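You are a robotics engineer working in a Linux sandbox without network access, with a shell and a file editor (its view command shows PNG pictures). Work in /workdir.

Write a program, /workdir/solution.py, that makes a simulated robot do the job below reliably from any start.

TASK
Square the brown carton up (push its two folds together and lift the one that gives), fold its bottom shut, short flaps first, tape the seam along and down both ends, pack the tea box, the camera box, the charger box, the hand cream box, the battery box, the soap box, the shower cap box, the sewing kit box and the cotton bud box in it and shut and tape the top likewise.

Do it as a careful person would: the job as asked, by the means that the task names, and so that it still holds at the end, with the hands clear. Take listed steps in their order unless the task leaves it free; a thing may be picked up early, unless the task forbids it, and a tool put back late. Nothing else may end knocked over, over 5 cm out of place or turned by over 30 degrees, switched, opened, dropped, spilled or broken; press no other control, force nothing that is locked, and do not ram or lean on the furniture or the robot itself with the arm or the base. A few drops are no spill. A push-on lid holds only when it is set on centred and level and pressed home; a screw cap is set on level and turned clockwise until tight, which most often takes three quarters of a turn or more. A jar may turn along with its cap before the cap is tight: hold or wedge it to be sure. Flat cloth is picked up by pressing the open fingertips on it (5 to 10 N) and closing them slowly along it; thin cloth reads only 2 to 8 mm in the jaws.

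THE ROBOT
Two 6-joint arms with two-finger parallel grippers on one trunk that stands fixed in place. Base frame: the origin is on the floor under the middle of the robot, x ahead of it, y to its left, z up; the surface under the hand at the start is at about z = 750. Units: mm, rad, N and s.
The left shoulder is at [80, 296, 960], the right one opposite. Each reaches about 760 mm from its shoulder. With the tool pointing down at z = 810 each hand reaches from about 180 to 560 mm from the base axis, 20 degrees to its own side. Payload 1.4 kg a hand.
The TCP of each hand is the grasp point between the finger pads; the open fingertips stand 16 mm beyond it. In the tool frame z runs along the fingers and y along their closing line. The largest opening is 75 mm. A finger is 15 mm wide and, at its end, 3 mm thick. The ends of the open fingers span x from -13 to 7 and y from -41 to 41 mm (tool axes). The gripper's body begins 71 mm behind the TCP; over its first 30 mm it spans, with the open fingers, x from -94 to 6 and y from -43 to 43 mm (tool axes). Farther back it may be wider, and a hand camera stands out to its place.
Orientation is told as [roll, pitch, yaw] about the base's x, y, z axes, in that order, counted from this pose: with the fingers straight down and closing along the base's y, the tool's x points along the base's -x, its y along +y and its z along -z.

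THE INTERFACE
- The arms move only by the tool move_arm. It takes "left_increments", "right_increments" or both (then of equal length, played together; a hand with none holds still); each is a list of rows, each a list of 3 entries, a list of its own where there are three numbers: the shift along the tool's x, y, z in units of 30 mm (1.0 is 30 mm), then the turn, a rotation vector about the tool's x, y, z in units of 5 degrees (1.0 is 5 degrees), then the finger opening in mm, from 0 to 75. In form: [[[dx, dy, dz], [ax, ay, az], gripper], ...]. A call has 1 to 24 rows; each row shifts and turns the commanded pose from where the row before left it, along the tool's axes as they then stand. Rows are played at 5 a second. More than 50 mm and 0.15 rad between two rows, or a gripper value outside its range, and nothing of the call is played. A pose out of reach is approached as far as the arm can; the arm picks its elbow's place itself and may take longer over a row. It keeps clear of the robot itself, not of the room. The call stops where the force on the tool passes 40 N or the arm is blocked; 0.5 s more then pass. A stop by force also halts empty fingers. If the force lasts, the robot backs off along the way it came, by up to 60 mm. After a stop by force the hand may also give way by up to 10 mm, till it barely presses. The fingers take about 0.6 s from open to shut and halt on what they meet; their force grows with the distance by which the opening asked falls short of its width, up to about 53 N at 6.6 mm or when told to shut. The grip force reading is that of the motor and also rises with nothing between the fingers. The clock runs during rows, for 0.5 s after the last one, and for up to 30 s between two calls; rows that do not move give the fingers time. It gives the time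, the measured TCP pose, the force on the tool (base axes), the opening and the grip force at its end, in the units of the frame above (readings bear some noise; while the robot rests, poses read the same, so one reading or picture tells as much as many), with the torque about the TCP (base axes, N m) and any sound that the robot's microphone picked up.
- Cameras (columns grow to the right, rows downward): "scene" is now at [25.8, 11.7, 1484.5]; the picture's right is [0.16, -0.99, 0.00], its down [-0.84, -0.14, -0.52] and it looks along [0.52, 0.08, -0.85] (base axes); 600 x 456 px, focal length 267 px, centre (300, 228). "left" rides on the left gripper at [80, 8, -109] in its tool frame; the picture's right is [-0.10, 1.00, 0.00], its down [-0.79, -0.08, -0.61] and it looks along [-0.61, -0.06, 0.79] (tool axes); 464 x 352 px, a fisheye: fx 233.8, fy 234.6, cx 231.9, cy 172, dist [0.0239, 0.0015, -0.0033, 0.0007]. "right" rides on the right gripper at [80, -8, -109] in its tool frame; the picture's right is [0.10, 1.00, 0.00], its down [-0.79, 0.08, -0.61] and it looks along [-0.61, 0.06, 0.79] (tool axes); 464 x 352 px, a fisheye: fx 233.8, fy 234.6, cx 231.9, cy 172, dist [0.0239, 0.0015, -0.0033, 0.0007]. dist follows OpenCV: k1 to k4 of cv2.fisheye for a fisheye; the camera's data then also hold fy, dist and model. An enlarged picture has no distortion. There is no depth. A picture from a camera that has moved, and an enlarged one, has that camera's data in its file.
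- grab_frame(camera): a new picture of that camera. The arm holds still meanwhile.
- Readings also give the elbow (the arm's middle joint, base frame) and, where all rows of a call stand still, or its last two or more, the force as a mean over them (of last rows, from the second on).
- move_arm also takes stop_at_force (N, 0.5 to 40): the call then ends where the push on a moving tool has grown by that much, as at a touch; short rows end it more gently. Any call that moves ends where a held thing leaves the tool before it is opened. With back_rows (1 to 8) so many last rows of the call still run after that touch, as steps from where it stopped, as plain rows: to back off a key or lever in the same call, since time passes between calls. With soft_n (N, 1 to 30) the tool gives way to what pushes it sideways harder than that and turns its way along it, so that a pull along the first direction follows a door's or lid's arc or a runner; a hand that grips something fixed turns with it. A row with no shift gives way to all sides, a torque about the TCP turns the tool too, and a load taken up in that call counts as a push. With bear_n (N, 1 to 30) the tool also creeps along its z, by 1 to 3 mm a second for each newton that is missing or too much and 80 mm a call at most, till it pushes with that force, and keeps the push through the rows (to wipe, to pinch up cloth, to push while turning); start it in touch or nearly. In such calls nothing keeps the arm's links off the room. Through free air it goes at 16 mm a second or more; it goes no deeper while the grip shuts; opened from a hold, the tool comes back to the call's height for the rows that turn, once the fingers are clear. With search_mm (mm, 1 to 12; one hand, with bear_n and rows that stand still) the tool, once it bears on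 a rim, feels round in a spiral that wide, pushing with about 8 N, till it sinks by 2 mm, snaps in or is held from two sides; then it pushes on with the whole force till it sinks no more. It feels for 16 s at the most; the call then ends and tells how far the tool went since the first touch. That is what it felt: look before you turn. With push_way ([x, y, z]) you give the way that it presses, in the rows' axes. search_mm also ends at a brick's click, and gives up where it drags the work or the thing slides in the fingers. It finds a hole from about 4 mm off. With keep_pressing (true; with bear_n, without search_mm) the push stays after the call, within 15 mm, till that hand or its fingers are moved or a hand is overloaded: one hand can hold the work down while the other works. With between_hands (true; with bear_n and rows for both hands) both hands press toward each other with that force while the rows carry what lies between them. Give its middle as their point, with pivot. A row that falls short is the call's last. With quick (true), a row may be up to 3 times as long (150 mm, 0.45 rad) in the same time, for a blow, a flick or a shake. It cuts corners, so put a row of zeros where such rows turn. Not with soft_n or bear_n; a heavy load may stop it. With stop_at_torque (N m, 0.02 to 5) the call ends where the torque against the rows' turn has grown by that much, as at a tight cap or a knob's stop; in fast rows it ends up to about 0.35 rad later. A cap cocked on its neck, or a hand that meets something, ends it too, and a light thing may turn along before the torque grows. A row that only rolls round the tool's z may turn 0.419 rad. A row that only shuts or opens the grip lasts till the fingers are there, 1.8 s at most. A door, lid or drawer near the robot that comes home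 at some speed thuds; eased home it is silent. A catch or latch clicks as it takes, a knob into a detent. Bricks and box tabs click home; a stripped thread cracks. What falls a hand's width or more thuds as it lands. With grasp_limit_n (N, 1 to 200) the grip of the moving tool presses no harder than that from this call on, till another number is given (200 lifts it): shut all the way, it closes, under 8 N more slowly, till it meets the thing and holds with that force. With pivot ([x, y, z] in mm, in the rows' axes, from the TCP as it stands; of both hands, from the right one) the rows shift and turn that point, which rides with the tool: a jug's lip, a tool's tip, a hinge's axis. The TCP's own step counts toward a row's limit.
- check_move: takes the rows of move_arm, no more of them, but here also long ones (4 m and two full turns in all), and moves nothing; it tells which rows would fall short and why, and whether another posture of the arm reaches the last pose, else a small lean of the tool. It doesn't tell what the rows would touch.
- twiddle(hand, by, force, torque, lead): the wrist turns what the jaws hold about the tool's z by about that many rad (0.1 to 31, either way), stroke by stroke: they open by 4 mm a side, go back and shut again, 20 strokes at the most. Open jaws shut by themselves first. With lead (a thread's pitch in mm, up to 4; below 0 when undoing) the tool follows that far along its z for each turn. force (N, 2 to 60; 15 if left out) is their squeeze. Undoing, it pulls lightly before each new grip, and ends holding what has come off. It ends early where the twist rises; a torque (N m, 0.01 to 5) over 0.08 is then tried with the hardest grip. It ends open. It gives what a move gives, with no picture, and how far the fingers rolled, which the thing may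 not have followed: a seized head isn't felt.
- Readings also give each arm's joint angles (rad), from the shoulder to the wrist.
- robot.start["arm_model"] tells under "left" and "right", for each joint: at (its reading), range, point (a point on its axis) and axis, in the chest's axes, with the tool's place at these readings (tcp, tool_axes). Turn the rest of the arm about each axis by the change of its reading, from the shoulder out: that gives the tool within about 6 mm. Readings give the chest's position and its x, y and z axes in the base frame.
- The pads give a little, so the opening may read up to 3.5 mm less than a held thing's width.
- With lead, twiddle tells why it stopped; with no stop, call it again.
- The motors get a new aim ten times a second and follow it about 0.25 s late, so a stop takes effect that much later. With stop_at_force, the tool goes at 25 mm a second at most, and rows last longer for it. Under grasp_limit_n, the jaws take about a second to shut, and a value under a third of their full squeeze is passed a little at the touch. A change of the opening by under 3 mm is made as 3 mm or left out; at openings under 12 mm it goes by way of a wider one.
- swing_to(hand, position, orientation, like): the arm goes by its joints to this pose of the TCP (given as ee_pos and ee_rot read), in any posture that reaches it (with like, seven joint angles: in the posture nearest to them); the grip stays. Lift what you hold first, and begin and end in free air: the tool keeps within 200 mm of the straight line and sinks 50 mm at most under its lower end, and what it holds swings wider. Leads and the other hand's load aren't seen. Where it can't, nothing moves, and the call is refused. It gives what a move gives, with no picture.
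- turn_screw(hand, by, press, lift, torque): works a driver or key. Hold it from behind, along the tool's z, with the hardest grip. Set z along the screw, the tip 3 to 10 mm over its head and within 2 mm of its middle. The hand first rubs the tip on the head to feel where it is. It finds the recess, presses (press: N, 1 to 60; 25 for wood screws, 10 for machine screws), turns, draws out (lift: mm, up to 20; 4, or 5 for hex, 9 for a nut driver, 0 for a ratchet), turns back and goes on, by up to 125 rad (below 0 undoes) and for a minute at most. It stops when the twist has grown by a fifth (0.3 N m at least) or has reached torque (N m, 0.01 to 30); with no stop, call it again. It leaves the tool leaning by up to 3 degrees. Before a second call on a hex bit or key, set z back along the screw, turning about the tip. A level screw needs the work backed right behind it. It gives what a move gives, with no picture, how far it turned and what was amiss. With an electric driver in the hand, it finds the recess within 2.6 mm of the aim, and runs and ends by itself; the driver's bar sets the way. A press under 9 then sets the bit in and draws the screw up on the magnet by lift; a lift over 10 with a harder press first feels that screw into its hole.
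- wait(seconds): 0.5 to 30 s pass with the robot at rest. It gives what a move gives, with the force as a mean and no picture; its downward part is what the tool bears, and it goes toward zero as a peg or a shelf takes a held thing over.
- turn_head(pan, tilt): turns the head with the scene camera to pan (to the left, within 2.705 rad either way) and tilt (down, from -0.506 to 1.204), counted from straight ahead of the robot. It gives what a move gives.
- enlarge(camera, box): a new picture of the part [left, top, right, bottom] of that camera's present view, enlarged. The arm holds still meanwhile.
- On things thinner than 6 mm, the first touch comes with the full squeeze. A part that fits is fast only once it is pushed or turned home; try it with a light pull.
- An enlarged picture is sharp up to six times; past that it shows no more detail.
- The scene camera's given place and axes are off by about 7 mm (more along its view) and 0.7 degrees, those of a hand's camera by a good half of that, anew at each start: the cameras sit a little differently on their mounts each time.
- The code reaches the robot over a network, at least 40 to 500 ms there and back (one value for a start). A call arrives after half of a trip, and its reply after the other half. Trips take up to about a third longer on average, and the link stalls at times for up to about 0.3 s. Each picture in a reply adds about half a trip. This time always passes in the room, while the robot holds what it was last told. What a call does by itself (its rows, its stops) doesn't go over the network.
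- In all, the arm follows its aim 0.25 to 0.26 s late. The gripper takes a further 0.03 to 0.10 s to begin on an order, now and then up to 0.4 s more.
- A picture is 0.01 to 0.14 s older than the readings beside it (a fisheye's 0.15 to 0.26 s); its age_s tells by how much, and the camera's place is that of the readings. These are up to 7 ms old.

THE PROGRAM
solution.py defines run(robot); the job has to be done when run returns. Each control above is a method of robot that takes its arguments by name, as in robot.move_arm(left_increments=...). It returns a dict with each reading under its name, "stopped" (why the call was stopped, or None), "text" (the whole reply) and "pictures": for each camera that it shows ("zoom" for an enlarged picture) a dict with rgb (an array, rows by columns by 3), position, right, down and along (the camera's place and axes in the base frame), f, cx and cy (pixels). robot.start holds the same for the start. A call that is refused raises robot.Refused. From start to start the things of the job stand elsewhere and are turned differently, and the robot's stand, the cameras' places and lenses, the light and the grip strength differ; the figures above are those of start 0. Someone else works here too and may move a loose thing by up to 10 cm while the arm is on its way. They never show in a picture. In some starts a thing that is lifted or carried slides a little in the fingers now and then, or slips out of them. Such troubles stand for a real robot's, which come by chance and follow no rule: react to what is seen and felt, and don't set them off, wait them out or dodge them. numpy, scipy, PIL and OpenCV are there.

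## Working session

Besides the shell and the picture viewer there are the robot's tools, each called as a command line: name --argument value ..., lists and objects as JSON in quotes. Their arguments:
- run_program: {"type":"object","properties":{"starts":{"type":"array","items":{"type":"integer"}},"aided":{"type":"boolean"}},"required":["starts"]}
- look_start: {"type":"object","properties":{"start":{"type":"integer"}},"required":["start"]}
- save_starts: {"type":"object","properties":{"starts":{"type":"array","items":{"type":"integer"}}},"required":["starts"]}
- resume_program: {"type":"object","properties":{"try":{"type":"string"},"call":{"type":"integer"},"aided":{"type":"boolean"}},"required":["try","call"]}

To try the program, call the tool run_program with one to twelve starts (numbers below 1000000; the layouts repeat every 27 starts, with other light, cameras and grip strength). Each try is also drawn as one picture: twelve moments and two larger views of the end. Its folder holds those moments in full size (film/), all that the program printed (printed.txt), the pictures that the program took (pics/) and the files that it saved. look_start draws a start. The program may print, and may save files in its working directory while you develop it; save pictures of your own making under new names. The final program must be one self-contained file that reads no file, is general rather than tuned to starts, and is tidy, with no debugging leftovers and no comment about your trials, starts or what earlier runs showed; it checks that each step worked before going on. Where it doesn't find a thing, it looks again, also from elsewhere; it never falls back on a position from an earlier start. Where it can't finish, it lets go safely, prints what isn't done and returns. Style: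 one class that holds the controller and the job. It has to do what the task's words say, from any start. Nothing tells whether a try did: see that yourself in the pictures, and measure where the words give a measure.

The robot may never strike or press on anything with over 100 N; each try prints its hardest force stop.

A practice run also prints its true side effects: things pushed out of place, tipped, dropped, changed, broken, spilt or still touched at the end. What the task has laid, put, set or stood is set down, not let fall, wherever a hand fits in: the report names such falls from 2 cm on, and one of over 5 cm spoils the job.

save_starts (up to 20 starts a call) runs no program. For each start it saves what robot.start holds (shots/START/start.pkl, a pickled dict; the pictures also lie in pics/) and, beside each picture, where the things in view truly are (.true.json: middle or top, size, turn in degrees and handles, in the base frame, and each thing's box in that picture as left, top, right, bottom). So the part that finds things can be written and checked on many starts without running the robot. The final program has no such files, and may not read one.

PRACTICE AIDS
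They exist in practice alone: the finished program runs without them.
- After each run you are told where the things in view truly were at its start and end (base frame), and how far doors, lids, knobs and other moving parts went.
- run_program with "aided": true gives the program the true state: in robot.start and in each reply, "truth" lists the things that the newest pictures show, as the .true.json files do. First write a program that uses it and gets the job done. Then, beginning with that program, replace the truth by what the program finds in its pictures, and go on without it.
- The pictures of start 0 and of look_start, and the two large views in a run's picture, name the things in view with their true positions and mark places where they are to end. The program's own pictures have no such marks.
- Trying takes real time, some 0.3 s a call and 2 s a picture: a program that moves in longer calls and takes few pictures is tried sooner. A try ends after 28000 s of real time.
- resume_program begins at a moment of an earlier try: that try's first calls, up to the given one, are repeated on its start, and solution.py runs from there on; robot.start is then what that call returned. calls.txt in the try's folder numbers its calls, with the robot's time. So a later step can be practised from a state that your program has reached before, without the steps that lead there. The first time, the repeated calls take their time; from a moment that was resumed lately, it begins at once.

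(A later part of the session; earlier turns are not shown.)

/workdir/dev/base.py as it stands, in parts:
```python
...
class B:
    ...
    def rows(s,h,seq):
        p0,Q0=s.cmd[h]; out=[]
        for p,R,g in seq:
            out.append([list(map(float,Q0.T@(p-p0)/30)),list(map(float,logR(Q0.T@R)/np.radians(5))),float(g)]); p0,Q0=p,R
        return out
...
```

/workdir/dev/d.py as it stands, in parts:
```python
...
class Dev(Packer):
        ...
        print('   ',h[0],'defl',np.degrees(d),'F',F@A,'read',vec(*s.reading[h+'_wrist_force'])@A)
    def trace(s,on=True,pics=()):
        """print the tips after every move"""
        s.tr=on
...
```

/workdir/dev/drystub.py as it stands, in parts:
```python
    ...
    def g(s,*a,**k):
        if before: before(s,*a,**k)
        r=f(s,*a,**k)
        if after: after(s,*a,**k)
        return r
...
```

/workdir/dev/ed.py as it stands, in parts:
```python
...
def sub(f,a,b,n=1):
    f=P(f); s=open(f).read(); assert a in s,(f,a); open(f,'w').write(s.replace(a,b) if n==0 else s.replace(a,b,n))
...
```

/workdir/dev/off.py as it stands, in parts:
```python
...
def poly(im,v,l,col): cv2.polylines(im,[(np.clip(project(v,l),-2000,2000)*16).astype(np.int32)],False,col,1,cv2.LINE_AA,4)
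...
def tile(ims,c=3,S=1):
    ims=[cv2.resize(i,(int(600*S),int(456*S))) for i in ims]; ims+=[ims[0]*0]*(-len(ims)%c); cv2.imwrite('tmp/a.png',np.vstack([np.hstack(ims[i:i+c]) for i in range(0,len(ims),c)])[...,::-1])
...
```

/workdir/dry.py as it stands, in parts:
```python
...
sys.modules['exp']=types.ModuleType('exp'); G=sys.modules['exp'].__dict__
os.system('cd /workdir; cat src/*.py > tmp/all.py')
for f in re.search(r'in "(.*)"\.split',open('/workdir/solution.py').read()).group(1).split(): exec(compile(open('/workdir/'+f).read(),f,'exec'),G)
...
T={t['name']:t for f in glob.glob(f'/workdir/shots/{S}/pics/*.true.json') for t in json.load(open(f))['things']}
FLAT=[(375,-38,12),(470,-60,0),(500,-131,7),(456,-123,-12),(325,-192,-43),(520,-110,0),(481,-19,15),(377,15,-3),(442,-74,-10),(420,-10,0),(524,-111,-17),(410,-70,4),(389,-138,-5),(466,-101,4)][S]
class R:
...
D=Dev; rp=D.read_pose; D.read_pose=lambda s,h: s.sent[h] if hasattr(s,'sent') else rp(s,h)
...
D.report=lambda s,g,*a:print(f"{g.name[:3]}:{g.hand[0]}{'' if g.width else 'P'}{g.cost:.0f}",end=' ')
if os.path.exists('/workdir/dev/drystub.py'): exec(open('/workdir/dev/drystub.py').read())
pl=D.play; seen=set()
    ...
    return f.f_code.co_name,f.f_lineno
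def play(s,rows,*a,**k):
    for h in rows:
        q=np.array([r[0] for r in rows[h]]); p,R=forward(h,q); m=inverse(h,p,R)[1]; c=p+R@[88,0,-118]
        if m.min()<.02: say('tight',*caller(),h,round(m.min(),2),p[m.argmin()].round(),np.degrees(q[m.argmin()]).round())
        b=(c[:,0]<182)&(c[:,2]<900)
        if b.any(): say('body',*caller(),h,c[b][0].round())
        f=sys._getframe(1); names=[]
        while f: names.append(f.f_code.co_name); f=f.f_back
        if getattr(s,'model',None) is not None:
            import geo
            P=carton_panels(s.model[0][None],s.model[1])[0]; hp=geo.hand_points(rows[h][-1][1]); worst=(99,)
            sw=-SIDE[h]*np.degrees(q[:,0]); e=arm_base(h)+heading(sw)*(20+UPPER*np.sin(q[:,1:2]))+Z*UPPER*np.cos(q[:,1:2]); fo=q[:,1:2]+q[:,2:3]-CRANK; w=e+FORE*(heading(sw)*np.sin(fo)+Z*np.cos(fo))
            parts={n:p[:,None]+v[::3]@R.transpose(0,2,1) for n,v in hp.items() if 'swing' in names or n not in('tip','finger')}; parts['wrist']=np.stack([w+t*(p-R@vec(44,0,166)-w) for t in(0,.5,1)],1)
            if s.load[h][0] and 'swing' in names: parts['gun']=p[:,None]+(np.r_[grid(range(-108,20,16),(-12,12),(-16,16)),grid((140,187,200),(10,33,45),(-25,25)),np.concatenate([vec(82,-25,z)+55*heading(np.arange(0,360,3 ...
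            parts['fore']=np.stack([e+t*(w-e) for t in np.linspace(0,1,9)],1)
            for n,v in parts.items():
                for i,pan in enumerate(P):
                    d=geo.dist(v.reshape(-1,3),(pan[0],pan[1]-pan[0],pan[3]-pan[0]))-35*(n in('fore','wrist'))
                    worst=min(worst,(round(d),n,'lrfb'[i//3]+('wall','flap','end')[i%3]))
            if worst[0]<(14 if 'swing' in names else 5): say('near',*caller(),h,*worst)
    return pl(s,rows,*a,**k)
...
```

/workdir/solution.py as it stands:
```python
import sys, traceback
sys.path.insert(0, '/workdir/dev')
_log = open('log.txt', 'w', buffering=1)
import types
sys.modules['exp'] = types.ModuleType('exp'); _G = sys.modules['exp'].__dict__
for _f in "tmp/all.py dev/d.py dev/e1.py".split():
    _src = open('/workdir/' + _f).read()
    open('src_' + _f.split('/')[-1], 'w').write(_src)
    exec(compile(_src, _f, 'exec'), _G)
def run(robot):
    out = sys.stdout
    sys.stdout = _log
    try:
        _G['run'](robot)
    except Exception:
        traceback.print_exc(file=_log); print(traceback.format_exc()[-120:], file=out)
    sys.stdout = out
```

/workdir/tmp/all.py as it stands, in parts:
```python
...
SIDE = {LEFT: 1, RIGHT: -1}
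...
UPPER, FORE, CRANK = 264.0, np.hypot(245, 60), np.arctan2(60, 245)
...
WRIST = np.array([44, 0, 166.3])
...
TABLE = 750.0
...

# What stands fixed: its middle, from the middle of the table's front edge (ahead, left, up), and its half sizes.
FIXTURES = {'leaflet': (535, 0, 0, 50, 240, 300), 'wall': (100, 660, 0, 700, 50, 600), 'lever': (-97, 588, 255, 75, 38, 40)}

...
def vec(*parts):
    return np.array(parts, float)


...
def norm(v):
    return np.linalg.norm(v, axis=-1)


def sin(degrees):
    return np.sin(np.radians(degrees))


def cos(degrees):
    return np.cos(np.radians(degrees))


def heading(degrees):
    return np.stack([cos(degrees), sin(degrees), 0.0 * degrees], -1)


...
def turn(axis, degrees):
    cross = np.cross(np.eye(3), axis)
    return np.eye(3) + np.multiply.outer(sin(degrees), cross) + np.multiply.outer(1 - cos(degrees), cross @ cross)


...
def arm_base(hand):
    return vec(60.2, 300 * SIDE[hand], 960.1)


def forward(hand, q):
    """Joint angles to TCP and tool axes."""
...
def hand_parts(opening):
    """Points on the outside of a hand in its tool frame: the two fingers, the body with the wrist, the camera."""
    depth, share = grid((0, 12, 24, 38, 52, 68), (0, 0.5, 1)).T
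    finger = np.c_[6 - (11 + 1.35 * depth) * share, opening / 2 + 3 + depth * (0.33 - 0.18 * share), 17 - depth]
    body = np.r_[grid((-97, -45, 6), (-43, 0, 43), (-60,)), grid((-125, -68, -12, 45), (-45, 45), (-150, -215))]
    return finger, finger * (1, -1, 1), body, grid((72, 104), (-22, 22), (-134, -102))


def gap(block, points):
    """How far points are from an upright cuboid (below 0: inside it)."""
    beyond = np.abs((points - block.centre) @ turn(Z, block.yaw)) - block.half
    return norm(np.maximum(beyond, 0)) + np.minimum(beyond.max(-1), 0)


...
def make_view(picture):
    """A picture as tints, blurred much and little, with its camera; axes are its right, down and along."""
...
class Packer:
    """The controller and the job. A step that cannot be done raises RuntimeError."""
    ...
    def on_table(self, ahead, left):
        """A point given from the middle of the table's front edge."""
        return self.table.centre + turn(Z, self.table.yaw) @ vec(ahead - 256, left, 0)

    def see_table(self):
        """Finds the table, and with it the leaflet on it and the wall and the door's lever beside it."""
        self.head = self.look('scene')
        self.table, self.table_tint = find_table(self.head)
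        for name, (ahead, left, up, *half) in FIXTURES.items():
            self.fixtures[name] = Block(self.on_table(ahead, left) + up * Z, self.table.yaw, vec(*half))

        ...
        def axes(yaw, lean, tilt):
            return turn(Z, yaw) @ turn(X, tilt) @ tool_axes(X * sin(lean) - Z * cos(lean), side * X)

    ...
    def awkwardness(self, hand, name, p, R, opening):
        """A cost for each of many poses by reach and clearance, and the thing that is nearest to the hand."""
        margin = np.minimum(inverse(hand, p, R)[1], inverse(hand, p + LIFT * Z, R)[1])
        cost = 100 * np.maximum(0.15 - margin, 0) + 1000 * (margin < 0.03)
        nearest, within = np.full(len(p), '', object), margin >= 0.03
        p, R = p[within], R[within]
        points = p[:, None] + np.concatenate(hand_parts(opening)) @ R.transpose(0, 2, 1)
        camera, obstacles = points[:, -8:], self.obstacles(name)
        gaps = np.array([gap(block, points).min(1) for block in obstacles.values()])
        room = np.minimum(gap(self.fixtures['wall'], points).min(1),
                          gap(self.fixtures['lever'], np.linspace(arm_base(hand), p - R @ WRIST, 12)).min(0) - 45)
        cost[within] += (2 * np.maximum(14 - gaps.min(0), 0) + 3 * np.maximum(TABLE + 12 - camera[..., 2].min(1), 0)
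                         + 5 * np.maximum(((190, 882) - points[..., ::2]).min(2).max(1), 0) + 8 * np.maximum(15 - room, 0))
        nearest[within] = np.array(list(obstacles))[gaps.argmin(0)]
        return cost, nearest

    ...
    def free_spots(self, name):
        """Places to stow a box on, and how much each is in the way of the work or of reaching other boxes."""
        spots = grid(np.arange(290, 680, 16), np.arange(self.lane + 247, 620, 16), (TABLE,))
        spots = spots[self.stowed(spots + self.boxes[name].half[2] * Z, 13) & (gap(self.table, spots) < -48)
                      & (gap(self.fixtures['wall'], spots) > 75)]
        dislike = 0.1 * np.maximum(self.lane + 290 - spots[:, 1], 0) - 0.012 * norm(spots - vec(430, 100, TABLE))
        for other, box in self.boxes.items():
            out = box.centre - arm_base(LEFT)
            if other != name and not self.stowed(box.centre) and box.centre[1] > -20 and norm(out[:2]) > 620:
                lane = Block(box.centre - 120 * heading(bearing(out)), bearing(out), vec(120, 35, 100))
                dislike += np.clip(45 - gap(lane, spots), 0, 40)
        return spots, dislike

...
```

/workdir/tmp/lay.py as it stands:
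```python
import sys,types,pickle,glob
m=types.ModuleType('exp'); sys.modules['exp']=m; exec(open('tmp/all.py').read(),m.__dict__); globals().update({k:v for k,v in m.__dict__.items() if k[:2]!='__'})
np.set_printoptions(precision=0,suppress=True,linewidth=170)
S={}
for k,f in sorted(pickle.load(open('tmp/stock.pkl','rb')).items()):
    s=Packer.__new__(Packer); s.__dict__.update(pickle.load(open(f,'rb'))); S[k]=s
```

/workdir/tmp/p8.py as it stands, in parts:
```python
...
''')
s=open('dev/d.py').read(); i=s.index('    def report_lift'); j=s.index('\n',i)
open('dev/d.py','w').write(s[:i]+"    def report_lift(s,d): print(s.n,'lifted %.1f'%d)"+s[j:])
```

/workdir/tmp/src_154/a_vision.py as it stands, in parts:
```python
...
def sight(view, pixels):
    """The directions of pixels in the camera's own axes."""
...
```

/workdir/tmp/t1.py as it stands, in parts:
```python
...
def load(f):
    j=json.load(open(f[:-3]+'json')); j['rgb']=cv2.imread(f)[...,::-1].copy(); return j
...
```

```bash
cd /workdir && cat dev/ed.py dev/drystub.py | cut -c1-200; python3 - <<'E'
import json,glob
for S in (4,14,15):
    T={t['name']:t for f in glob.glob(f'/workdir/shots/{S}/pics/*.true.json') for t in json.load(open(f))['things']}
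    print(S,{k:v for k,v in T.get('brown carton inside',{}).items() if k!='box'}, T.get('blue tape gun'))
    if S==4: print([(k,v['centre'],v['yaw']) for k,v in T.items() if 'carton' not in k])
E
```

```text
def P(f):
    return '/workdir/'+(f if '.' in f else 'src/'+f+'.py')
def sub(f,a,b,n=1):
    f=P(f); s=open(f).read(); assert a in s,(f,a); open(f,'w').write(s.replace(a,b) if n==0 else s.replace(a,b,n))
def method(f,name,text):
    """replace a function or method (up to the next def/section at its indent)"""
    import re
    f=P(f); s=open(f).read(); m=re.search(r'^( *)(@staticmethod\n *)?def '+name+r'\(',s,re.M); assert m,(f,name); ind=m[1]
    e=re.search(r'\n\n+(?= {0,%d}\S)'%len(ind),s[m.end():]); 
    pos=m.end()
    while e and len(re.match(r' *',s[pos+e.end():])[0])>len(ind): pos+=e.end(); e=re.search(r'\n\n+(?= {0,%d}\S)'%len(ind),s[pos:])
    end=pos+e.start() if e else len(s.rstrip('\n'))
    text=text.strip('\n'); open(f,'w').write(s[:m.start()]+text+s[end:] if text else s[:m.start()]+s[end:].lstrip('\n'))
GUN={0:(457,-390,3),1:(395,-482,2),2:(495,-535,19),3:(423,-468,-17),5:(425,-492,5),6:(472,-444,9),7:(377,-342,-19)}.get(S,(FLAT[0]-40,FLAT[1]-400,0))
_sg=D.see_gun
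def sg(s,side=0):
    g=s.gun or (vec(*GUN[:2],780)+48*heading(GUN[2]),GUN[2]); G['find_gun']=lambda v:(*g,1); _sg(s,side)
D.see_gun=sg; D.holds_gun=lambda s:True
_fc=G['fit_carton']
def fc2(v,b,st,x,sp):
    f=_fc(v,b,st,x,sp); x=f.x
    if st==(True,False) and 20<x[4]<60: x[4]=72; x[1]+=20
    return f
G['fit_carton']=fc2

_sf=D.set_frame; _sc=D.see_carton
def sc(s,g,sp,*sts):
    D.dlying=len(sts)>1; _sc(s,g,sp,*sts); st=(s.lying,s.upright); o=s.origin+(85*cos(s.shear)*s.u if st[0] else 0); s.model=[vec(*o[:2],TABLE,s.yaw,s.shear,*s.folds),st]
D.see_carton=sc
def wrapm(name,before=None,after=None):
    f=getattr(D,name,None)
    def g(s,*a,**k):
        if before: before(s,*a,**k)
        r=f(s,*a,**k)
        if after: after(s,*a,**k)
        return r
    if f: setattr(D,name,g)
def none(s,*a,**k): s.model=None
for n in('square_up','stand_up','lay_down','drag','carry'): wrapm(n,none)
def nt(s,tag):
    F={'splayed':{5:-38,6:-38},'right':{6:90},'left':{5:90},'back 43':{8:37},'back 76':{8:76},'back flat':{8:90},'front':{7:45}}.get(tag,{})
    for i,v in F.items() if s.model else (): s.model[0][i]=v
D.note_=nt
def shut(s,*a): s.model[0][5:]=90
wrapm('take_gun',shut)
G['orangeness']=lambda v,t:v.clear>-1; D.report_tape=lambda *a:None
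G['find_roller']=lambda *a:(ROLLER,1)
def lt(s,*p): s.move(8,right=list(p)); return ['rip']
D.roll=lt

_TL={0:(238,578),1:(288,506),2:(345,437),3:(277,437),4:(141,654),5:(330,461),6:(328,570),7:(190,605),8:(292,461),9:(237,555),10:(340,434),11:(238,510),12:(245,452),13:(335,440)}
def _ft(v):
    y=-45.7*(S==4); return Block(turn(Z,y)@vec(_TL[S][0]+256,_TL[S][1]-600,TABLE),y,vec(252,600,100)),np.zeros(2)
G['find_table']=_ft

G['other_folds']=lambda *a:None; G['end_is_taped']=lambda *a:True; G['taped_share']=lambda *a:1; D.report_lift=lambda *a:None
G['find_roller']=lambda *a:(ZERO,1); G['brownness']=lambda v,t:v.clear>-1
_op=D.opening; D.opening=lambda s,h: 21.5 if sys._getframe(1).f_code.co_name=='grasp_gun' else _op(s,h)
4 {'name': 'brown carton inside', 'top': [293.0, -162.0, 838.0], 'size': [228.0, 158.0], 'yaw': -133.0} None
[('tea box', [503.0, 205.0, 773.0], 114.0), ('camera box', [426.0, 61.0, 772.0], 149.0), ('charger box', [469.0, -40.0, 767.0], -59.0), ('hand cream box', [606.0, -175.0, 768.0], -141.0), ('battery box', [466.0, -313.0, 764.0], -17.0), ('soap box', [534.0, 76.0, 762.0], -106.0), ('shower cap box', [559.0, -244.0, 762.0], -135.0), ('sewing kit box', [600.0, -15.0, 760.0], -98.0), ('cotton bud box', [384.0, -407.0, 761.0], 65.0)]
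14 {'name': 'brown carton inside', 'top': [370.0, 12.0, 838.0], 'size': [228.0, 158.0], 'yaw': -100.0} {'name': 'blue tape gun', 'centre': [481.0, -404.0, 779.0], 'size': [307.0, 125.0, 58.0], 'yaw': 24.0, 'tilt': 0, 'foot_top_z': [750.0, 808.0], 'handles': [[403.0, -458.0, 779.0]], 'box': [-40, 93, 32, 208]}
15 {'name': 'brown carton inside', 'top': [375.0, -10.0, 838.0], 'size': [228.0, 158.0], 'yaw': -90.0} None
```

```bash
cd /workdir && python3 - <<'E'
import sys; sys.path.insert(0,'dev')
from ed import *
exec(open('tmp/lay.py').read())
import json
F={};TL={}
for k in range(14,27):
    T={t['name']:t for f in glob.glob(f'/workdir/shots/{k}/pics/*.true.json') for t in json.load(open(f))['things']}
    t=T['brown carton inside']; y=t['yaw']+90; c=vec(*t['top'])+45*heading(y); F[k]=(round(c[0]),round(c[1]),round(y))
    if k in S: s=S[k]; TL[k]=(round(s.table.centre[0]-256),round(s.table.centre[1]+600))
print(F,TL)
sub('dry.py',"(466,-101,4)][S]","(466,-101,4),"+','.join(map(str,F.values()))+"][S]")
sub('dev/drystub.py',"13:(335,440)}","13:(335,440),"+str(TL)[1:])
sub('dev/d.py',"    def trace(s,on",'''    def play(s,rows,*a,**k):
        if 'wall' in s.fixtures:
            for h in rows:
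                q=np.array([r[0] for r in rows[h]]); p,R=forward(h,q); P=p[:,None]+np.concatenate(hand_parts(rows[h][-1][1]))@R.transpose(0,2,1)
                sw=-SIDE[h]*np.degrees(q[:,0]); e=arm_base(h)+heading(sw)*(20+UPPER*np.sin(q[:,1:2]))+Z*UPPER*np.cos(q[:,1:2]); w=p-R@vec(44,0,200)
                A=np.concatenate([np.linspace(arm_base(h)+0*e,e,8),np.linspace(e,w,8)])
                for n,b in s.fixtures.items():
                    if n in('flat','carton'): continue
                    if n=='lever': b=b._replace(half=vec(*b.half[:2],40))
                    d=min(gap(b,P).min(),gap(b,A).min()-40); f=sys._getframe(1)
                    while f.f_code.co_name in('move','swing','play'): f=f.f_back
                    if d<(0 if n=='leaflet' else 8): print('ROOM',s.n,f.f_code.co_name,f.f_lineno,h,n,round(d),'arm' if d<gap(b,P).min() else '')
        return Packer.play(s,rows,*a,**k)
    def trace(s,on''')
E
for S in 9 15 11 12 2; do echo "== $S"; python3 dry.py $S 2>&1 | grep -o "ROOM.*\|Trouble.*\|Not done.*\|Error.*" ; done
```

```text
{14: (414, 4, -10), 15: (420, -10, 0), 16: (470, -10, 0), 17: (327, -76, 13), 18: (440, -120, 7), 19: (426, -73, -12), 20: (470, -10, 0), 21: (418, -58, 8), 22: (385, -121, 10), 23: (366, -62, 4), 24: (438, 39, -3), 25: (330, 35, -2), 26: (493, -102, 5)} {14: (246, 561), 15: (240, 565), 16: (293, 558), 17: (188, 508), 18: (322, 468), 19: (229, 503), 20: (293, 559), 21: (231, 568), 22: (237, 460), 23: (194, 515), 24: (277, 604), 25: (194, 612), 26: (334, 461)}
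== 9
== 15
== 11
== 12
== 2
```

```bash
cd /workdir && cat > dryall.sh <<'E'
#!/bin/sh
python3 dry.py 0 >/dev/null 2>&1
echo ${*:-0 1 2 3 5 6 7 8 9 10 11 12 13 14 15 16 17 18 19 20 21 22 23 24 25 26} | tr ' ' '\n' | xargs -P2 -I{} sh -c 'NOCAT=1 python3 dry.py {} > tmp/dry/{}.txt 2>&1; echo "{}: $(grep -o "ROOM.*\|Trouble.*\|Not done.*\|.*Error.*" tmp/dry/{}.txt | sed "s/ROOM [0-9]* //" | sort -u | tr "\n" ";") n=$(grep -o "[a-z]*:[lr]P*[0-9]*" tmp/dry/{}.txt | wc -l) max=$(grep -o "[a-z]*:[lr]P*[0-9]*" tmp/dry/{}.txt | sed "s/.*[a-zP]//" | sort -n | tail -1)"'
E
chmod +x dryall.sh; sed -i "s/^os.system('cd \/workdir; cat src/os.environ.get('NOCAT') or os.system('cd \/workdir; cat src/" dry.py; ./dryall.sh | sort -n; python3 - <<'E'
exec(open('tmp/lay.py').read())
import pickle
d=pickle.load(open(glob.glob('runs/154_start1041/ck_303*')[0],'rb')); print(d['fixtures']['lever'],d['table'])
E
```

```text
0:  n=17 max=14
1:  n=22 max=18
2:  n=20 max=21
3:  n=23 max=20
5: aim 1916 left lever 1 ; n=24 max=35
6: aim 1914 left lever -2 ; n=20 max=30
7:  n=16 max=12
8:  n=21 max=19
9:  n=16 max=17
10:  n=25 max=50
11:  n=20 max=14
12:  n=22 max=27
13:  n=30 max=39
14:  n=18 max=15
15:  n=15 max=13
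16:  n=20 max=22
17:  n=16 max=23
18: aim 1914 left wall 5 ; n=24 max=19
19:  n=18 max=18
20:  n=19 max=22
21:  n=20 max=15
22:  n=21 max=25
23:  n=16 max=14
24:  n=16 max=18
25:  n=15 max=12
26:  n=25 max=29
Block(centre=array([ 135.,  550., 1005.]), yaw=np.float64(0.168208361982095), half=array([75., 38., 40.])) Block(centre=array([490., -37., 750.]), yaw=np.float64(0.168208361982095), half=array([252., 600., 100.]))
```

```bash
cd /workdir && python3 - <<'E'
import sys; sys.path.insert(0,'dev')
from ed import *
sub('a_head',"""# What stands fixed: its middle, from the middle of the table's front edge (ahead, left, up), and its half sizes.
FIXTURES = {'leaflet': (535, 0, 0, 50, 240, 300), 'wall': (100, 660, 0, 700, 50, 600), 'lever': (-97, 588, 255, 75, 38, 40)}""",
"""# What stands fixed: its middle, from the middle of the table's front edge (ahead, left), and its half sizes.
# The door's lever counts as a column, since the hands come down from above.
FIXTURES = {'leaflet': (535, 0, 50, 240, 300), 'wall': (100, 660, 700, 50, 600), 'lever': (-97, 588, 75, 38, 600)}""")
sub('c_look',"(ahead, left, up, *half) in","(ahead, left, *half) in")
sub('c_look',"self.on_table(ahead, left) + up * Z,","self.on_table(ahead, left),")
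sub('e_boxes',"""        room = np.minimum(gap(self.fixtures['wall'], points).min(1),
                          gap(self.fixtures['lever'], np.linspace(arm_base(hand), p - R @ WRIST, 12)).min(0) - 45)
""","""        arm = np.linspace(arm_base(hand), p - R @ WRIST, 12)
        room = np.min([np.minimum(gap(self.fixtures[part], points).min(1), gap(self.fixtures[part], arm).min(0) - 45)
                       for part in ('wall', 'lever')], 0)
""")
sub('e_boxes',"""        dislike = 0.1 * np.maximum(self.lane + 290 - spots[:, 1], 0) - 0.012 * norm(spots - vec(430, 100, TABLE))
""","""        dislike = (0.1 * np.maximum(self.lane + 290 - spots[:, 1], 0) - 0.012 * norm(spots - vec(430, 100, TABLE))
                   + 0.15 * np.maximum(135 - gap(self.fixtures['lever'], spots), 0))
""")
sub('dev/d.py',"b=b._replace(half=vec(*b.half[:2],40))","b=b._replace(half=vec(*b.half[:2],40),centre=vec(*b.centre[:2],1005))")
E
./dryall.sh | sort -n | tr '\n' '|'; sed -n 1915,1920p tmp/all.py
```

```text
0:  n=17 max=14|1:  n=22 max=18|2: aim 1917 left lever -12 ;aim 1919 left lever -3 ;park 1065 left lever 0 ; n=21 max=20|3:  n=23 max=20|5: aim 1919 left lever 1 ; n=25 max=35|6:  n=20 max=30|7:  n=16 max=12|8:  n=21 max=19|9:  n=16 max=17|10:  n=25 max=50|11:  n=20 max=14|12:  n=23 max=27|13:  n=30 max=39|14:  n=18 max=15|15:  n=15 max=13|16:  n=20 max=22|17:  n=16 max=23|18: aim 1917 left wall 5 ; n=24 max=19|19:  n=18 max=18|20:  n=19 max=22|21:  n=20 max=15|22:  n=20 max=25|23:  n=16 max=14|24:  n=16 max=18|25:  n=15 max=12|26:  n=25 max=29|        vantage = grasp.p + LIFT * Z - 45 * grasp.R[:, 2] * (1, 1, 0)
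        height = 950 if 'carton' in self.fixtures else 875
        self.swing(**{hand: [loose_way(hand, np.r_[p[:2], max(p[2], height)], R),
                             loose_way(hand, np.r_[vantage[:2], height], grasp.R, grasp.opening)]})
        self.move(**{hand: loose_way(hand, vantage, grasp.R)})
        view = self.look(hand)
```

```bash
cd /workdir && sed -i "s/'arm' if d<gap(b,P).min() else '')/'arm' if d<gap(b,P).min() else '',*np.unravel_index(gap(b,P).argmin(),P.shape[:2]),'of',*P.shape[:2],p[0].round(),p[-1].round())/" dev/d.py; for S in 2 5 18; do python3 dry.py $S | grep -B1 -A1 ROOM | cut -c1-260; done
```

```text
  lean see_gun 1108 right [ 12. -12.  -0.]
han:l0 soa:l0 cam:l3 sew:l10 sho:rP18 sho:r17 sho:l12 bat:r20 bat:l12 ROOM 148 park 1065 left lever 0  0 67 of 6 69 [445. 353. 915.] [ 310.  331. 1041.]
  lean drag 1176 left [ -0. -24.   0.]
--
tea:l9 cam:l3 cam:l0 cha:l17   lean way_in 2080 left [ -6. -12.  -0.]
ROOM 363 aim 1917 left lever -12  14 67 of 17 69 [390. 270. 985.] [390. 255. 950.]
ROOM 364 aim 1919 left lever -3  0 65 of 4 69 [390. 255. 921.] [390. 255. 836.]
han:l12 han:l0 bat:l14 soa:l0 soa:l6 sho:l0 sew:l8 sew:l0 The carton is packed and taped.
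  near fold_front_flap 1510 right -1 body fflap
tea:l0 ROOM 332 aim 1919 left lever 1  1 60 of 4 69 [358. 254. 923.] [358. 254. 843.]
cam:l18 cam:l0 cha:l4   lean way_in 2080 left [ -6. -12.   0.]
cam:l0 cha:l13 cha:l0   lean way_in 2080 left [ -6. -12.  -0.]
han:l0 bat:l10 ROOM 427 aim 1917 left wall 5  16 46 of 17 69 [578. 307. 868.] [573. 322. 950.]
bat:l0 soa:l6 sho:l4 sew:l11 cot:l7 cot:l6 The carton is packed and taped.
```

```bash
cd /workdir && python3 - <<'E'
import sys; sys.path.insert(0,'dev')
from ed import *
sub('a_head',"'lever': (-97, 588, 75, 38, 600)","'lever': (-97, 588, 93, 56, 600)")
sub('a_head',"counts as a column, since","counts as a roomy column, since")
sub('e_boxes',"arm).min(0) - 45)","arm).min(0) - 22)")
sub('dev/d.py',"half=vec(*b.half[:2],40)","half=vec(75,38,40)")
E
./dryall.sh | sort -n | tr '\n' '|'
```

```text
0:  n=17 max=14|1:  n=22 max=18|2: lower 1965 left wall -1  0 47 of 1 69 [465. 355. 790.] [465. 355. 790.];lower 1965 left wall -1  0 47 of 3 69 [465. 355. 834.] [465. 355. 805.];lower 1967 left wall -1  0 47 of 2 69 [465. 355. 782.] [465. 355. 775.];park 1065 left wall 2  0 47 of 10 69 [452. 351. 902.] [ 310.  331. 1041.];put 2002 left wall -1  20 47 of 21 69 [413. -67. 848.] [465. 355. 848.];put 2008 left wall -1  0 47 of 7 69 [465. 355. 775.] [465. 355. 836.];rise 1073 left wall -1  0 47 of 2 69 [466. 355. 859.] [465. 355. 881.]; n=21 max=20|3:  n=23 max=20|5:  n=25 max=35|6:  n=20 max=30|7:  n=16 max=12|8:  n=22 max=19|9:  n=16 max=17|10:  n=25 max=50|11:  n=20 max=14|12:  n=24 max=27|13:  n=30 max=39|14:  n=18 max=15|15:  n=15 max=13|16:  n=21 max=22|17:  n=16 max=23|18:  n=24 max=19|19:  n=18 max=18|20:  n=19 max=22|21:  n=20 max=15|22:  n=21 max=25|23:  n=16 max=14|24:  n=16 max=18|25:  n=15 max=12|26:  n=25 max=29|
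```

```bash
cd /workdir && python3 - <<'E'
import sys; sys.path.insert(0,'dev')
from ed import *
sub('a_head',"'lever': (-97, 588, 93, 56, 600)","'lever': (-97, 588, 86, 46, 600)")
sub('e_boxes',"arm).min(0) - 22)","arm).min(0) - 30)")
sub('dry.py',"if os.path.exists('/workdir/dev/drystub.py')","""bp=D.best_place
def bp2(s,g,*a):
    r=bp(s,g,*a)
    if r[0]>30 and sys._getframe(1).f_code.co_name=='shift_box': print('ROOM 0 place',g.name,round(r[0]))
    return r
D.best_place=bp2
if os.path.exists('/workdir/dev/drystub.py')""")
E
./dryall.sh | sort -n | tr '\n' '|'
```

```text
0: place cotton bud 46; n=17 max=14|1: place battery 31;place cotton bud 34; n=22 max=18|2: place battery 31;place battery 81;place shower cap 33; n=22 max=23|3: place battery 31;place cotton bud 46; n=23 max=20|5: place battery 31;place cotton bud 46; n=25 max=35|6: place cotton bud 33; n=20 max=30|7: place shower cap 45; n=16 max=12|8: place battery 31;place cotton bud 46; n=22 max=19|9: place cotton bud 46; n=16 max=17|10: place battery 31;place battery 33;place cotton bud 34;place tea 30;place tea 52; n=25 max=50|11: place battery 43;place cotton bud 45; n=20 max=14|12: place battery 43;place shower cap 45; n=23 max=27|13: aim 1917 left wall 8  8 60 of 9 69 [390. 270. 985.] [628. 324. 950.];aim 1919 left wall 8  0 60 of 5 69 [628. 324. 926.] [628. 324. 829.];place battery 43;place cotton bud 44;place cotton bud 45;place hand cream 58; n=30 max=32|14: place cotton bud 45;place shower cap 44; n=18 max=15|15: place cotton bud 46; n=15 max=13|16: place battery 43;place cotton bud 33; n=21 max=22|17: place cotton bud 46; n=16 max=23|18: place cotton bud 33;place shower cap 33;place shower cap 45; n=24 max=19|19: place battery 43;place cotton bud 34; n=18 max=18|20: place cotton bud 45;place sewing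 kit 34; n=19 max=22|21:  n=20 max=15|22: place battery 43;place cotton bud 45; n=20 max=25|23: place cotton bud 46; n=16 max=14|24:  n=16 max=18|25: place battery 50;place cotton bud 49; n=15 max=12|26: place cotton bud 46;place cotton bud 50;place sewing kit 35;place shower cap 32;place shower cap 45; n=25 max=29|
```

```bash
cd /workdir && ls runs/143_start4 runs/143_start4/pics runs/143_start4/film | tr '\n' ' ' | cut -c1-900; cat runs/143_start4/log.txt | cut -c1-200 | head -20; cat > tmp/q.py <<'E'
import sys; sys.path.insert(0,'dev')
from off import *
ims=[]
for S,(f,l,y) in ((4,(141,654,-45.7)),(7,(190,605,0))):
    st=pickle.load(open(f'shots/{S}/start.pkl','rb')); pic=st['pictures']['scene']; v=make_view(pic); im=pic['rgb'].copy()
    W=lambda a,b,z:turn(Z,y)@vec(f+a,l-600+b,750+z)
    for a,z,c in((505,0,(0,255,0)),(570,240,(255,0,0))):
        poly(im,v,np.array([W(a,-225,z),W(a,225,z)]),c)
    ims.append(im)
tile(ims,2,1.2)
E
python3 tmp/q.py
```

```text
runs/143_start4: pics  runs/143_start4/pics: 000_left.json 000_left.png 000_right.json 000_right.png 000_scene.json 000_scene.png ls: cannot access 'runs/143_start4/film': No such file or directory
cat: runs/143_start4/log.txt: No such file or directory
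```

View /workdir/tmp/a.png

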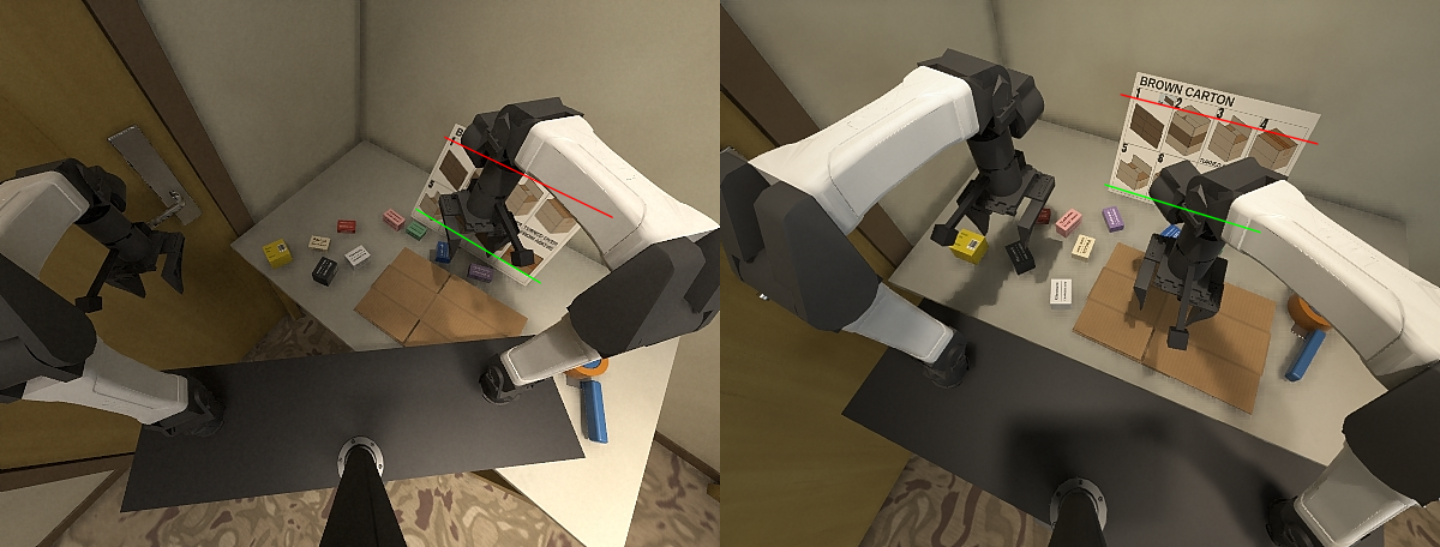

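```bash
cd /workdir && cat > tmp/q.py <<'E'
import sys; sys.path.insert(0,'dev')
from off import *
def on(v,u,z): r=sight(v,np.array([u],float))[0]@v.axes.T; return v.position+r*(z-v.position[2])/r[2]
V={S:make_view(pickle.load(open(f'shots/{S}/start.pkl','rb'))['pictures']['scene']) for S in(4,7)}
T=lambda p:p@turn(Z,-45.7)-(141,54,0)
print('foot4',T(on(V[4],(343,180),750)),T(on(V[4],(440,240),750)),'foot7',on(V[7],(323,158),750)-(190,5,0))
for z in (980,1000,1020,1040): print(z,on(V[7],(347.5,60),z)-(190,5,0),on(V[7],(501,95),z)-(190,5,0),T(on(V[4],(379,104),z)))
print('gun handle',on(V[4],(499,367),795),on(V[4],(492,317),795),'roll',on(V[4],(488,300),805))
print('platform',on(V[4],(487,381),855),on(V[4],(100,427),855),on(V[4],(467,310),855),on(V[4],(200,301),855))
print('table right',T(on(V[4],(570,283),750)),T(on(V[4],(520,455),750)),T(on(V[4],(423,392),750)))
E
python3 tmp/q.py; grep -o "blue tape gun[^;]*" runs/119_start1003/*.txt | head -2; cat runs/119_start1003/log.txt | cut -c1-200 | head -12; cat src/a_xgun.py; grep -n "def find_table" -A32 src/a_vision.py
```

```text
foot4 [469.1 216.3 750. ] [ 464.7 -204.9  750. ] foot7 [488.7 207.9 750. ]
980 [690.  219.4 980. ] [ 695. -232.  980.] [652.  234.8 980. ]
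1000 [ 655.6  211.5 1000. ] [ 660.4 -221.9 1000. ] [ 621.1  223.7 1000. ]
1020 [ 621.2  203.6 1020. ] [ 625.7 -211.7 1020. ] [ 590.2  212.6 1020. ]
1040 [ 586.8  195.7 1040. ] [ 591.1 -201.6 1040. ] [ 559.4  201.5 1040. ]
gun handle [ -67.4 -515.1  795. ] [  49.7 -557.8  795. ] roll [  94.4 -561.4  805. ]
platform [ -82.9 -429.   855. ] [-78.1 429.4 855. ] [  70.3 -453.1  855. ] [163.7 245.7 855. ]
table right [ 587.9 -591.3  750. ] [  47.7 -585.   750. ] [  13.9 -354.2  750. ]
10 carton 260 -269 -42 2 L q=0.79 err=[ -7. -14.] 0.8 sh1
11 carton 258 -269 -43 2 L q=0.80 err=[-10. -15.] -0.1 sh1
sightings [18, 21] [True, True]
cal [-0.2  0.2  0.5  0.6  0.6  0.6] [-0.1  0.1 -0.3  0.7  0.4  0.9] [ 2.7  1.6 -2.1 -0.1  0.2  0.1] [-5.3 -1.   6.1  0.2 -0.   0.1] [-4.5 -0.9  6.7  0.1 -0.7 -0.1]
world [-2.2 -0.8  0.1]
30 carton 263 -255 -43 2 L q=0.00 err=[-4. -0.] 0.3 sh0
31 carton 317 -267 0 2 L q=0.00 err=[ 50. -13.] 42.6 sh0
32 carton 263 -255 -42 2 L q=0.00 err=[-4. -0.] 0.4 sh0
33 carton 318 -267 0 2 L q=0.00 err=[ 50. -13.] 42.6 sh0
TROUBLE 33 take_stock:873 see_flat:857 see_carton:835
Trouble: cannot make out the carton
53 carton 263 -254 -42 2 L q=0.83 err=[-4.  0.] 0.5 sh1


def ring(radius, angles):
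    """Points on the upper face of the lying gun's roll, from the place on the handle where it is gripped."""
    return vec(82, 25, 24) + radius * heading(angles)


def find_gun(view):
    """The grip and yaw of the lying tape gun by its blue hub and handle and its orange roll, and how well they match."""
    def share(mask, places, yaws, points):
        pixels = project(view, places[:, None] + points @ turn(Z, -yaws))
        return (sample(mask, pixels).sum(1)) / (sample(view.clear, pixels).sum(1) + 0.1 * len(points))

    def edge_score(x, reach):
        axes = turn(Z, x[:, 3])
        step, seen = steps(view, x[:, None, None, :3] + rims @ axes.transpose(0, 2, 1)[:, None], reach)
        return (contrast(step) * seen).mean(1) + box_score(view, vec(60, 11, 16), x[:, :3] + axes @ vec(-48, 0, -1), axes, reach)

    warmth = view.sharp[..., 0] - view.sharp[..., 1]
    warmth -= np.median(warmth[view.clear > 0])
    blue, orange = np.float32(warmth < -0.3) * view.clear, np.float32(warmth > 0.3) * view.clear
    around, handle = np.arange(0, 360, 24), grid(np.arange(-100, 5, 8), (-5, 5), (12,))
    places = grid(np.arange(220, 820, 7), np.arange(-760, -120, 7), (GUN_GRIP,))
    hubs = share(blue, places, 0, ring(27, around)) * share(orange, places, 0, ring(46, around))
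    yaws = np.arange(-180, 180, 3)
    places = places[hubs.argmax()] + ring(0, 0) - ring(0, 0) @ turn(Z, -yaws)
    handles = share(blue, places, yaws, handle)
    best = np.argmax(np.convolve(handles, np.ones(3), 'same'))
    rims = np.concatenate([ring(radius, around[:, None] + np.linspace(-10, 10, 7)) for radius in (37.5, 55)])
    x = climb(edge_score, (*places[best], yaws[best]), (5, 5, 0, 3), 15)[0]
    return x[:3], x[3], min(hubs.max(), handles[best])


def find_roller(view, guess, R, doubt, table_tint):
    """How far from a guess the held gun's roller is, by its dark near end, and how well that matches.

    R are the hand's axes, and the rows of doubt are the shifts that are to be expected."""
    def score(tries, _):
        def share(*radii):
            points = np.concatenate([radius * heading(np.arange(0, 360, 20)) for radius in radii]) - 26 * Z
            return sample(dark, project(view, guess + tries[:, None] @ doubt + points @ R.T)).mean(1)
        return share(4, 8, 10) - 0.7 * share(17, 21) - 0.015 * norm(tries) ** 2

    grey, level = norm(view.sharp[..., :2] - table_tint) < 0.25, view.sharp[..., 2]
    dark = np.float32(grey & (level < np.percentile(level, 80) - 0.7))
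    x, match = climb(score, np.zeros(len(doubt)), np.full(len(doubt), 1.1), 16, 200)
    return x @ doubt, match
111:def find_table(view):
112-    """The free part of the table's top by its front edge and its left end, and its tint."""
113-    def edge_score(poses, reach):
114-        edge = (grid((0,), range(-495, 400, 10), (TABLE,)) + poses[:, None, :1] * X) @ turn(Z, -poses[:, 1])
115-        step, seen = steps(view, edge.reshape(len(poses), -1, 10, 3), reach)
116-        return (contrast(step) * seen).sum(1)
117-
118-    tint = np.median(sample(view.sharp, project(view, grid(range(480, 700, 10), range(50, 330, 10), (TABLE,)))), 0)
119-    unlike = norm(view.sharp[..., :2] - tint[:2])
120-    like = (np.float32(unlike < 0.08) * (view.sharp[..., 2] > tint[2] - 0.45) - 0.5) * view.clear
121-    poses = grid(range(100, 420, 4), range(-52, 53, 2))
122-    across = grid((-30, -18, -6, 6, 18, 30), range(-450, 451, 30), (TABLE,))
123-    pixels = project(view, (across + poses[:, None, :1] * X) @ turn(Z, -poses[:, 1]))
124-    distance, yaw = climb(edge_score, poses[(sample(like, pixels) @ np.sign(across[:, 0])).argmax()], (4, 1))[0]
125-    strip = grid(distance + vec(12, 24, 36), range(350, 850, 4), (TABLE,)).reshape(3, -1, 3)
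126-    on_table = sample(unlike, project(view, strip @ turn(Z, -yaw))).min(0) < 0.13
127-    end = strip[0, np.cumsum(on_table - 0.85).argmax(), 1]
128-    return Block(turn(Z, yaw) @ vec(distance + 256, end - 600, TABLE), yaw, vec(252, 600, 100)), tint[:2]
129-
130-
131-def find_box(view, name, half, table, table_tint, taken):
132-    """Searches the table, but for the blocks taken, for a box with these half sizes. Gives the best match and its score."""
133-    xs, ys = np.arange(200, 850, 4), np.arange(-520, 600, 4)
134-    points = grid(xs, ys, (TABLE + 2 * half[2],)).reshape(len(xs), len(ys), 3)
135-    pixels = project(view, points)
136-    tints = sample(view.sharp, pixels)
137-    around = np.dstack([np.broadcast_to(table_tint, (len(xs), len(ys), 2)), cv2.medianBlur(np.uint8(tints[..., 2] * 40), 35) / 40])
138-    like = np.exp(-tint_miss(view, name, tints, around) ** 2 / 2) * sample(view.clear, pixels)
139-    blobs = (cv2.blur(like, (9, 9)) - cv2.blur(like, (29, 29))) * (gap(table, points) < -38)
140-    for block in taken:
141-        blobs *= gap(block, points * (1, 1, 0) + (TABLE + 9) * Z) > 0
142-    best = None, 0
143-    for _ in range(4):
```

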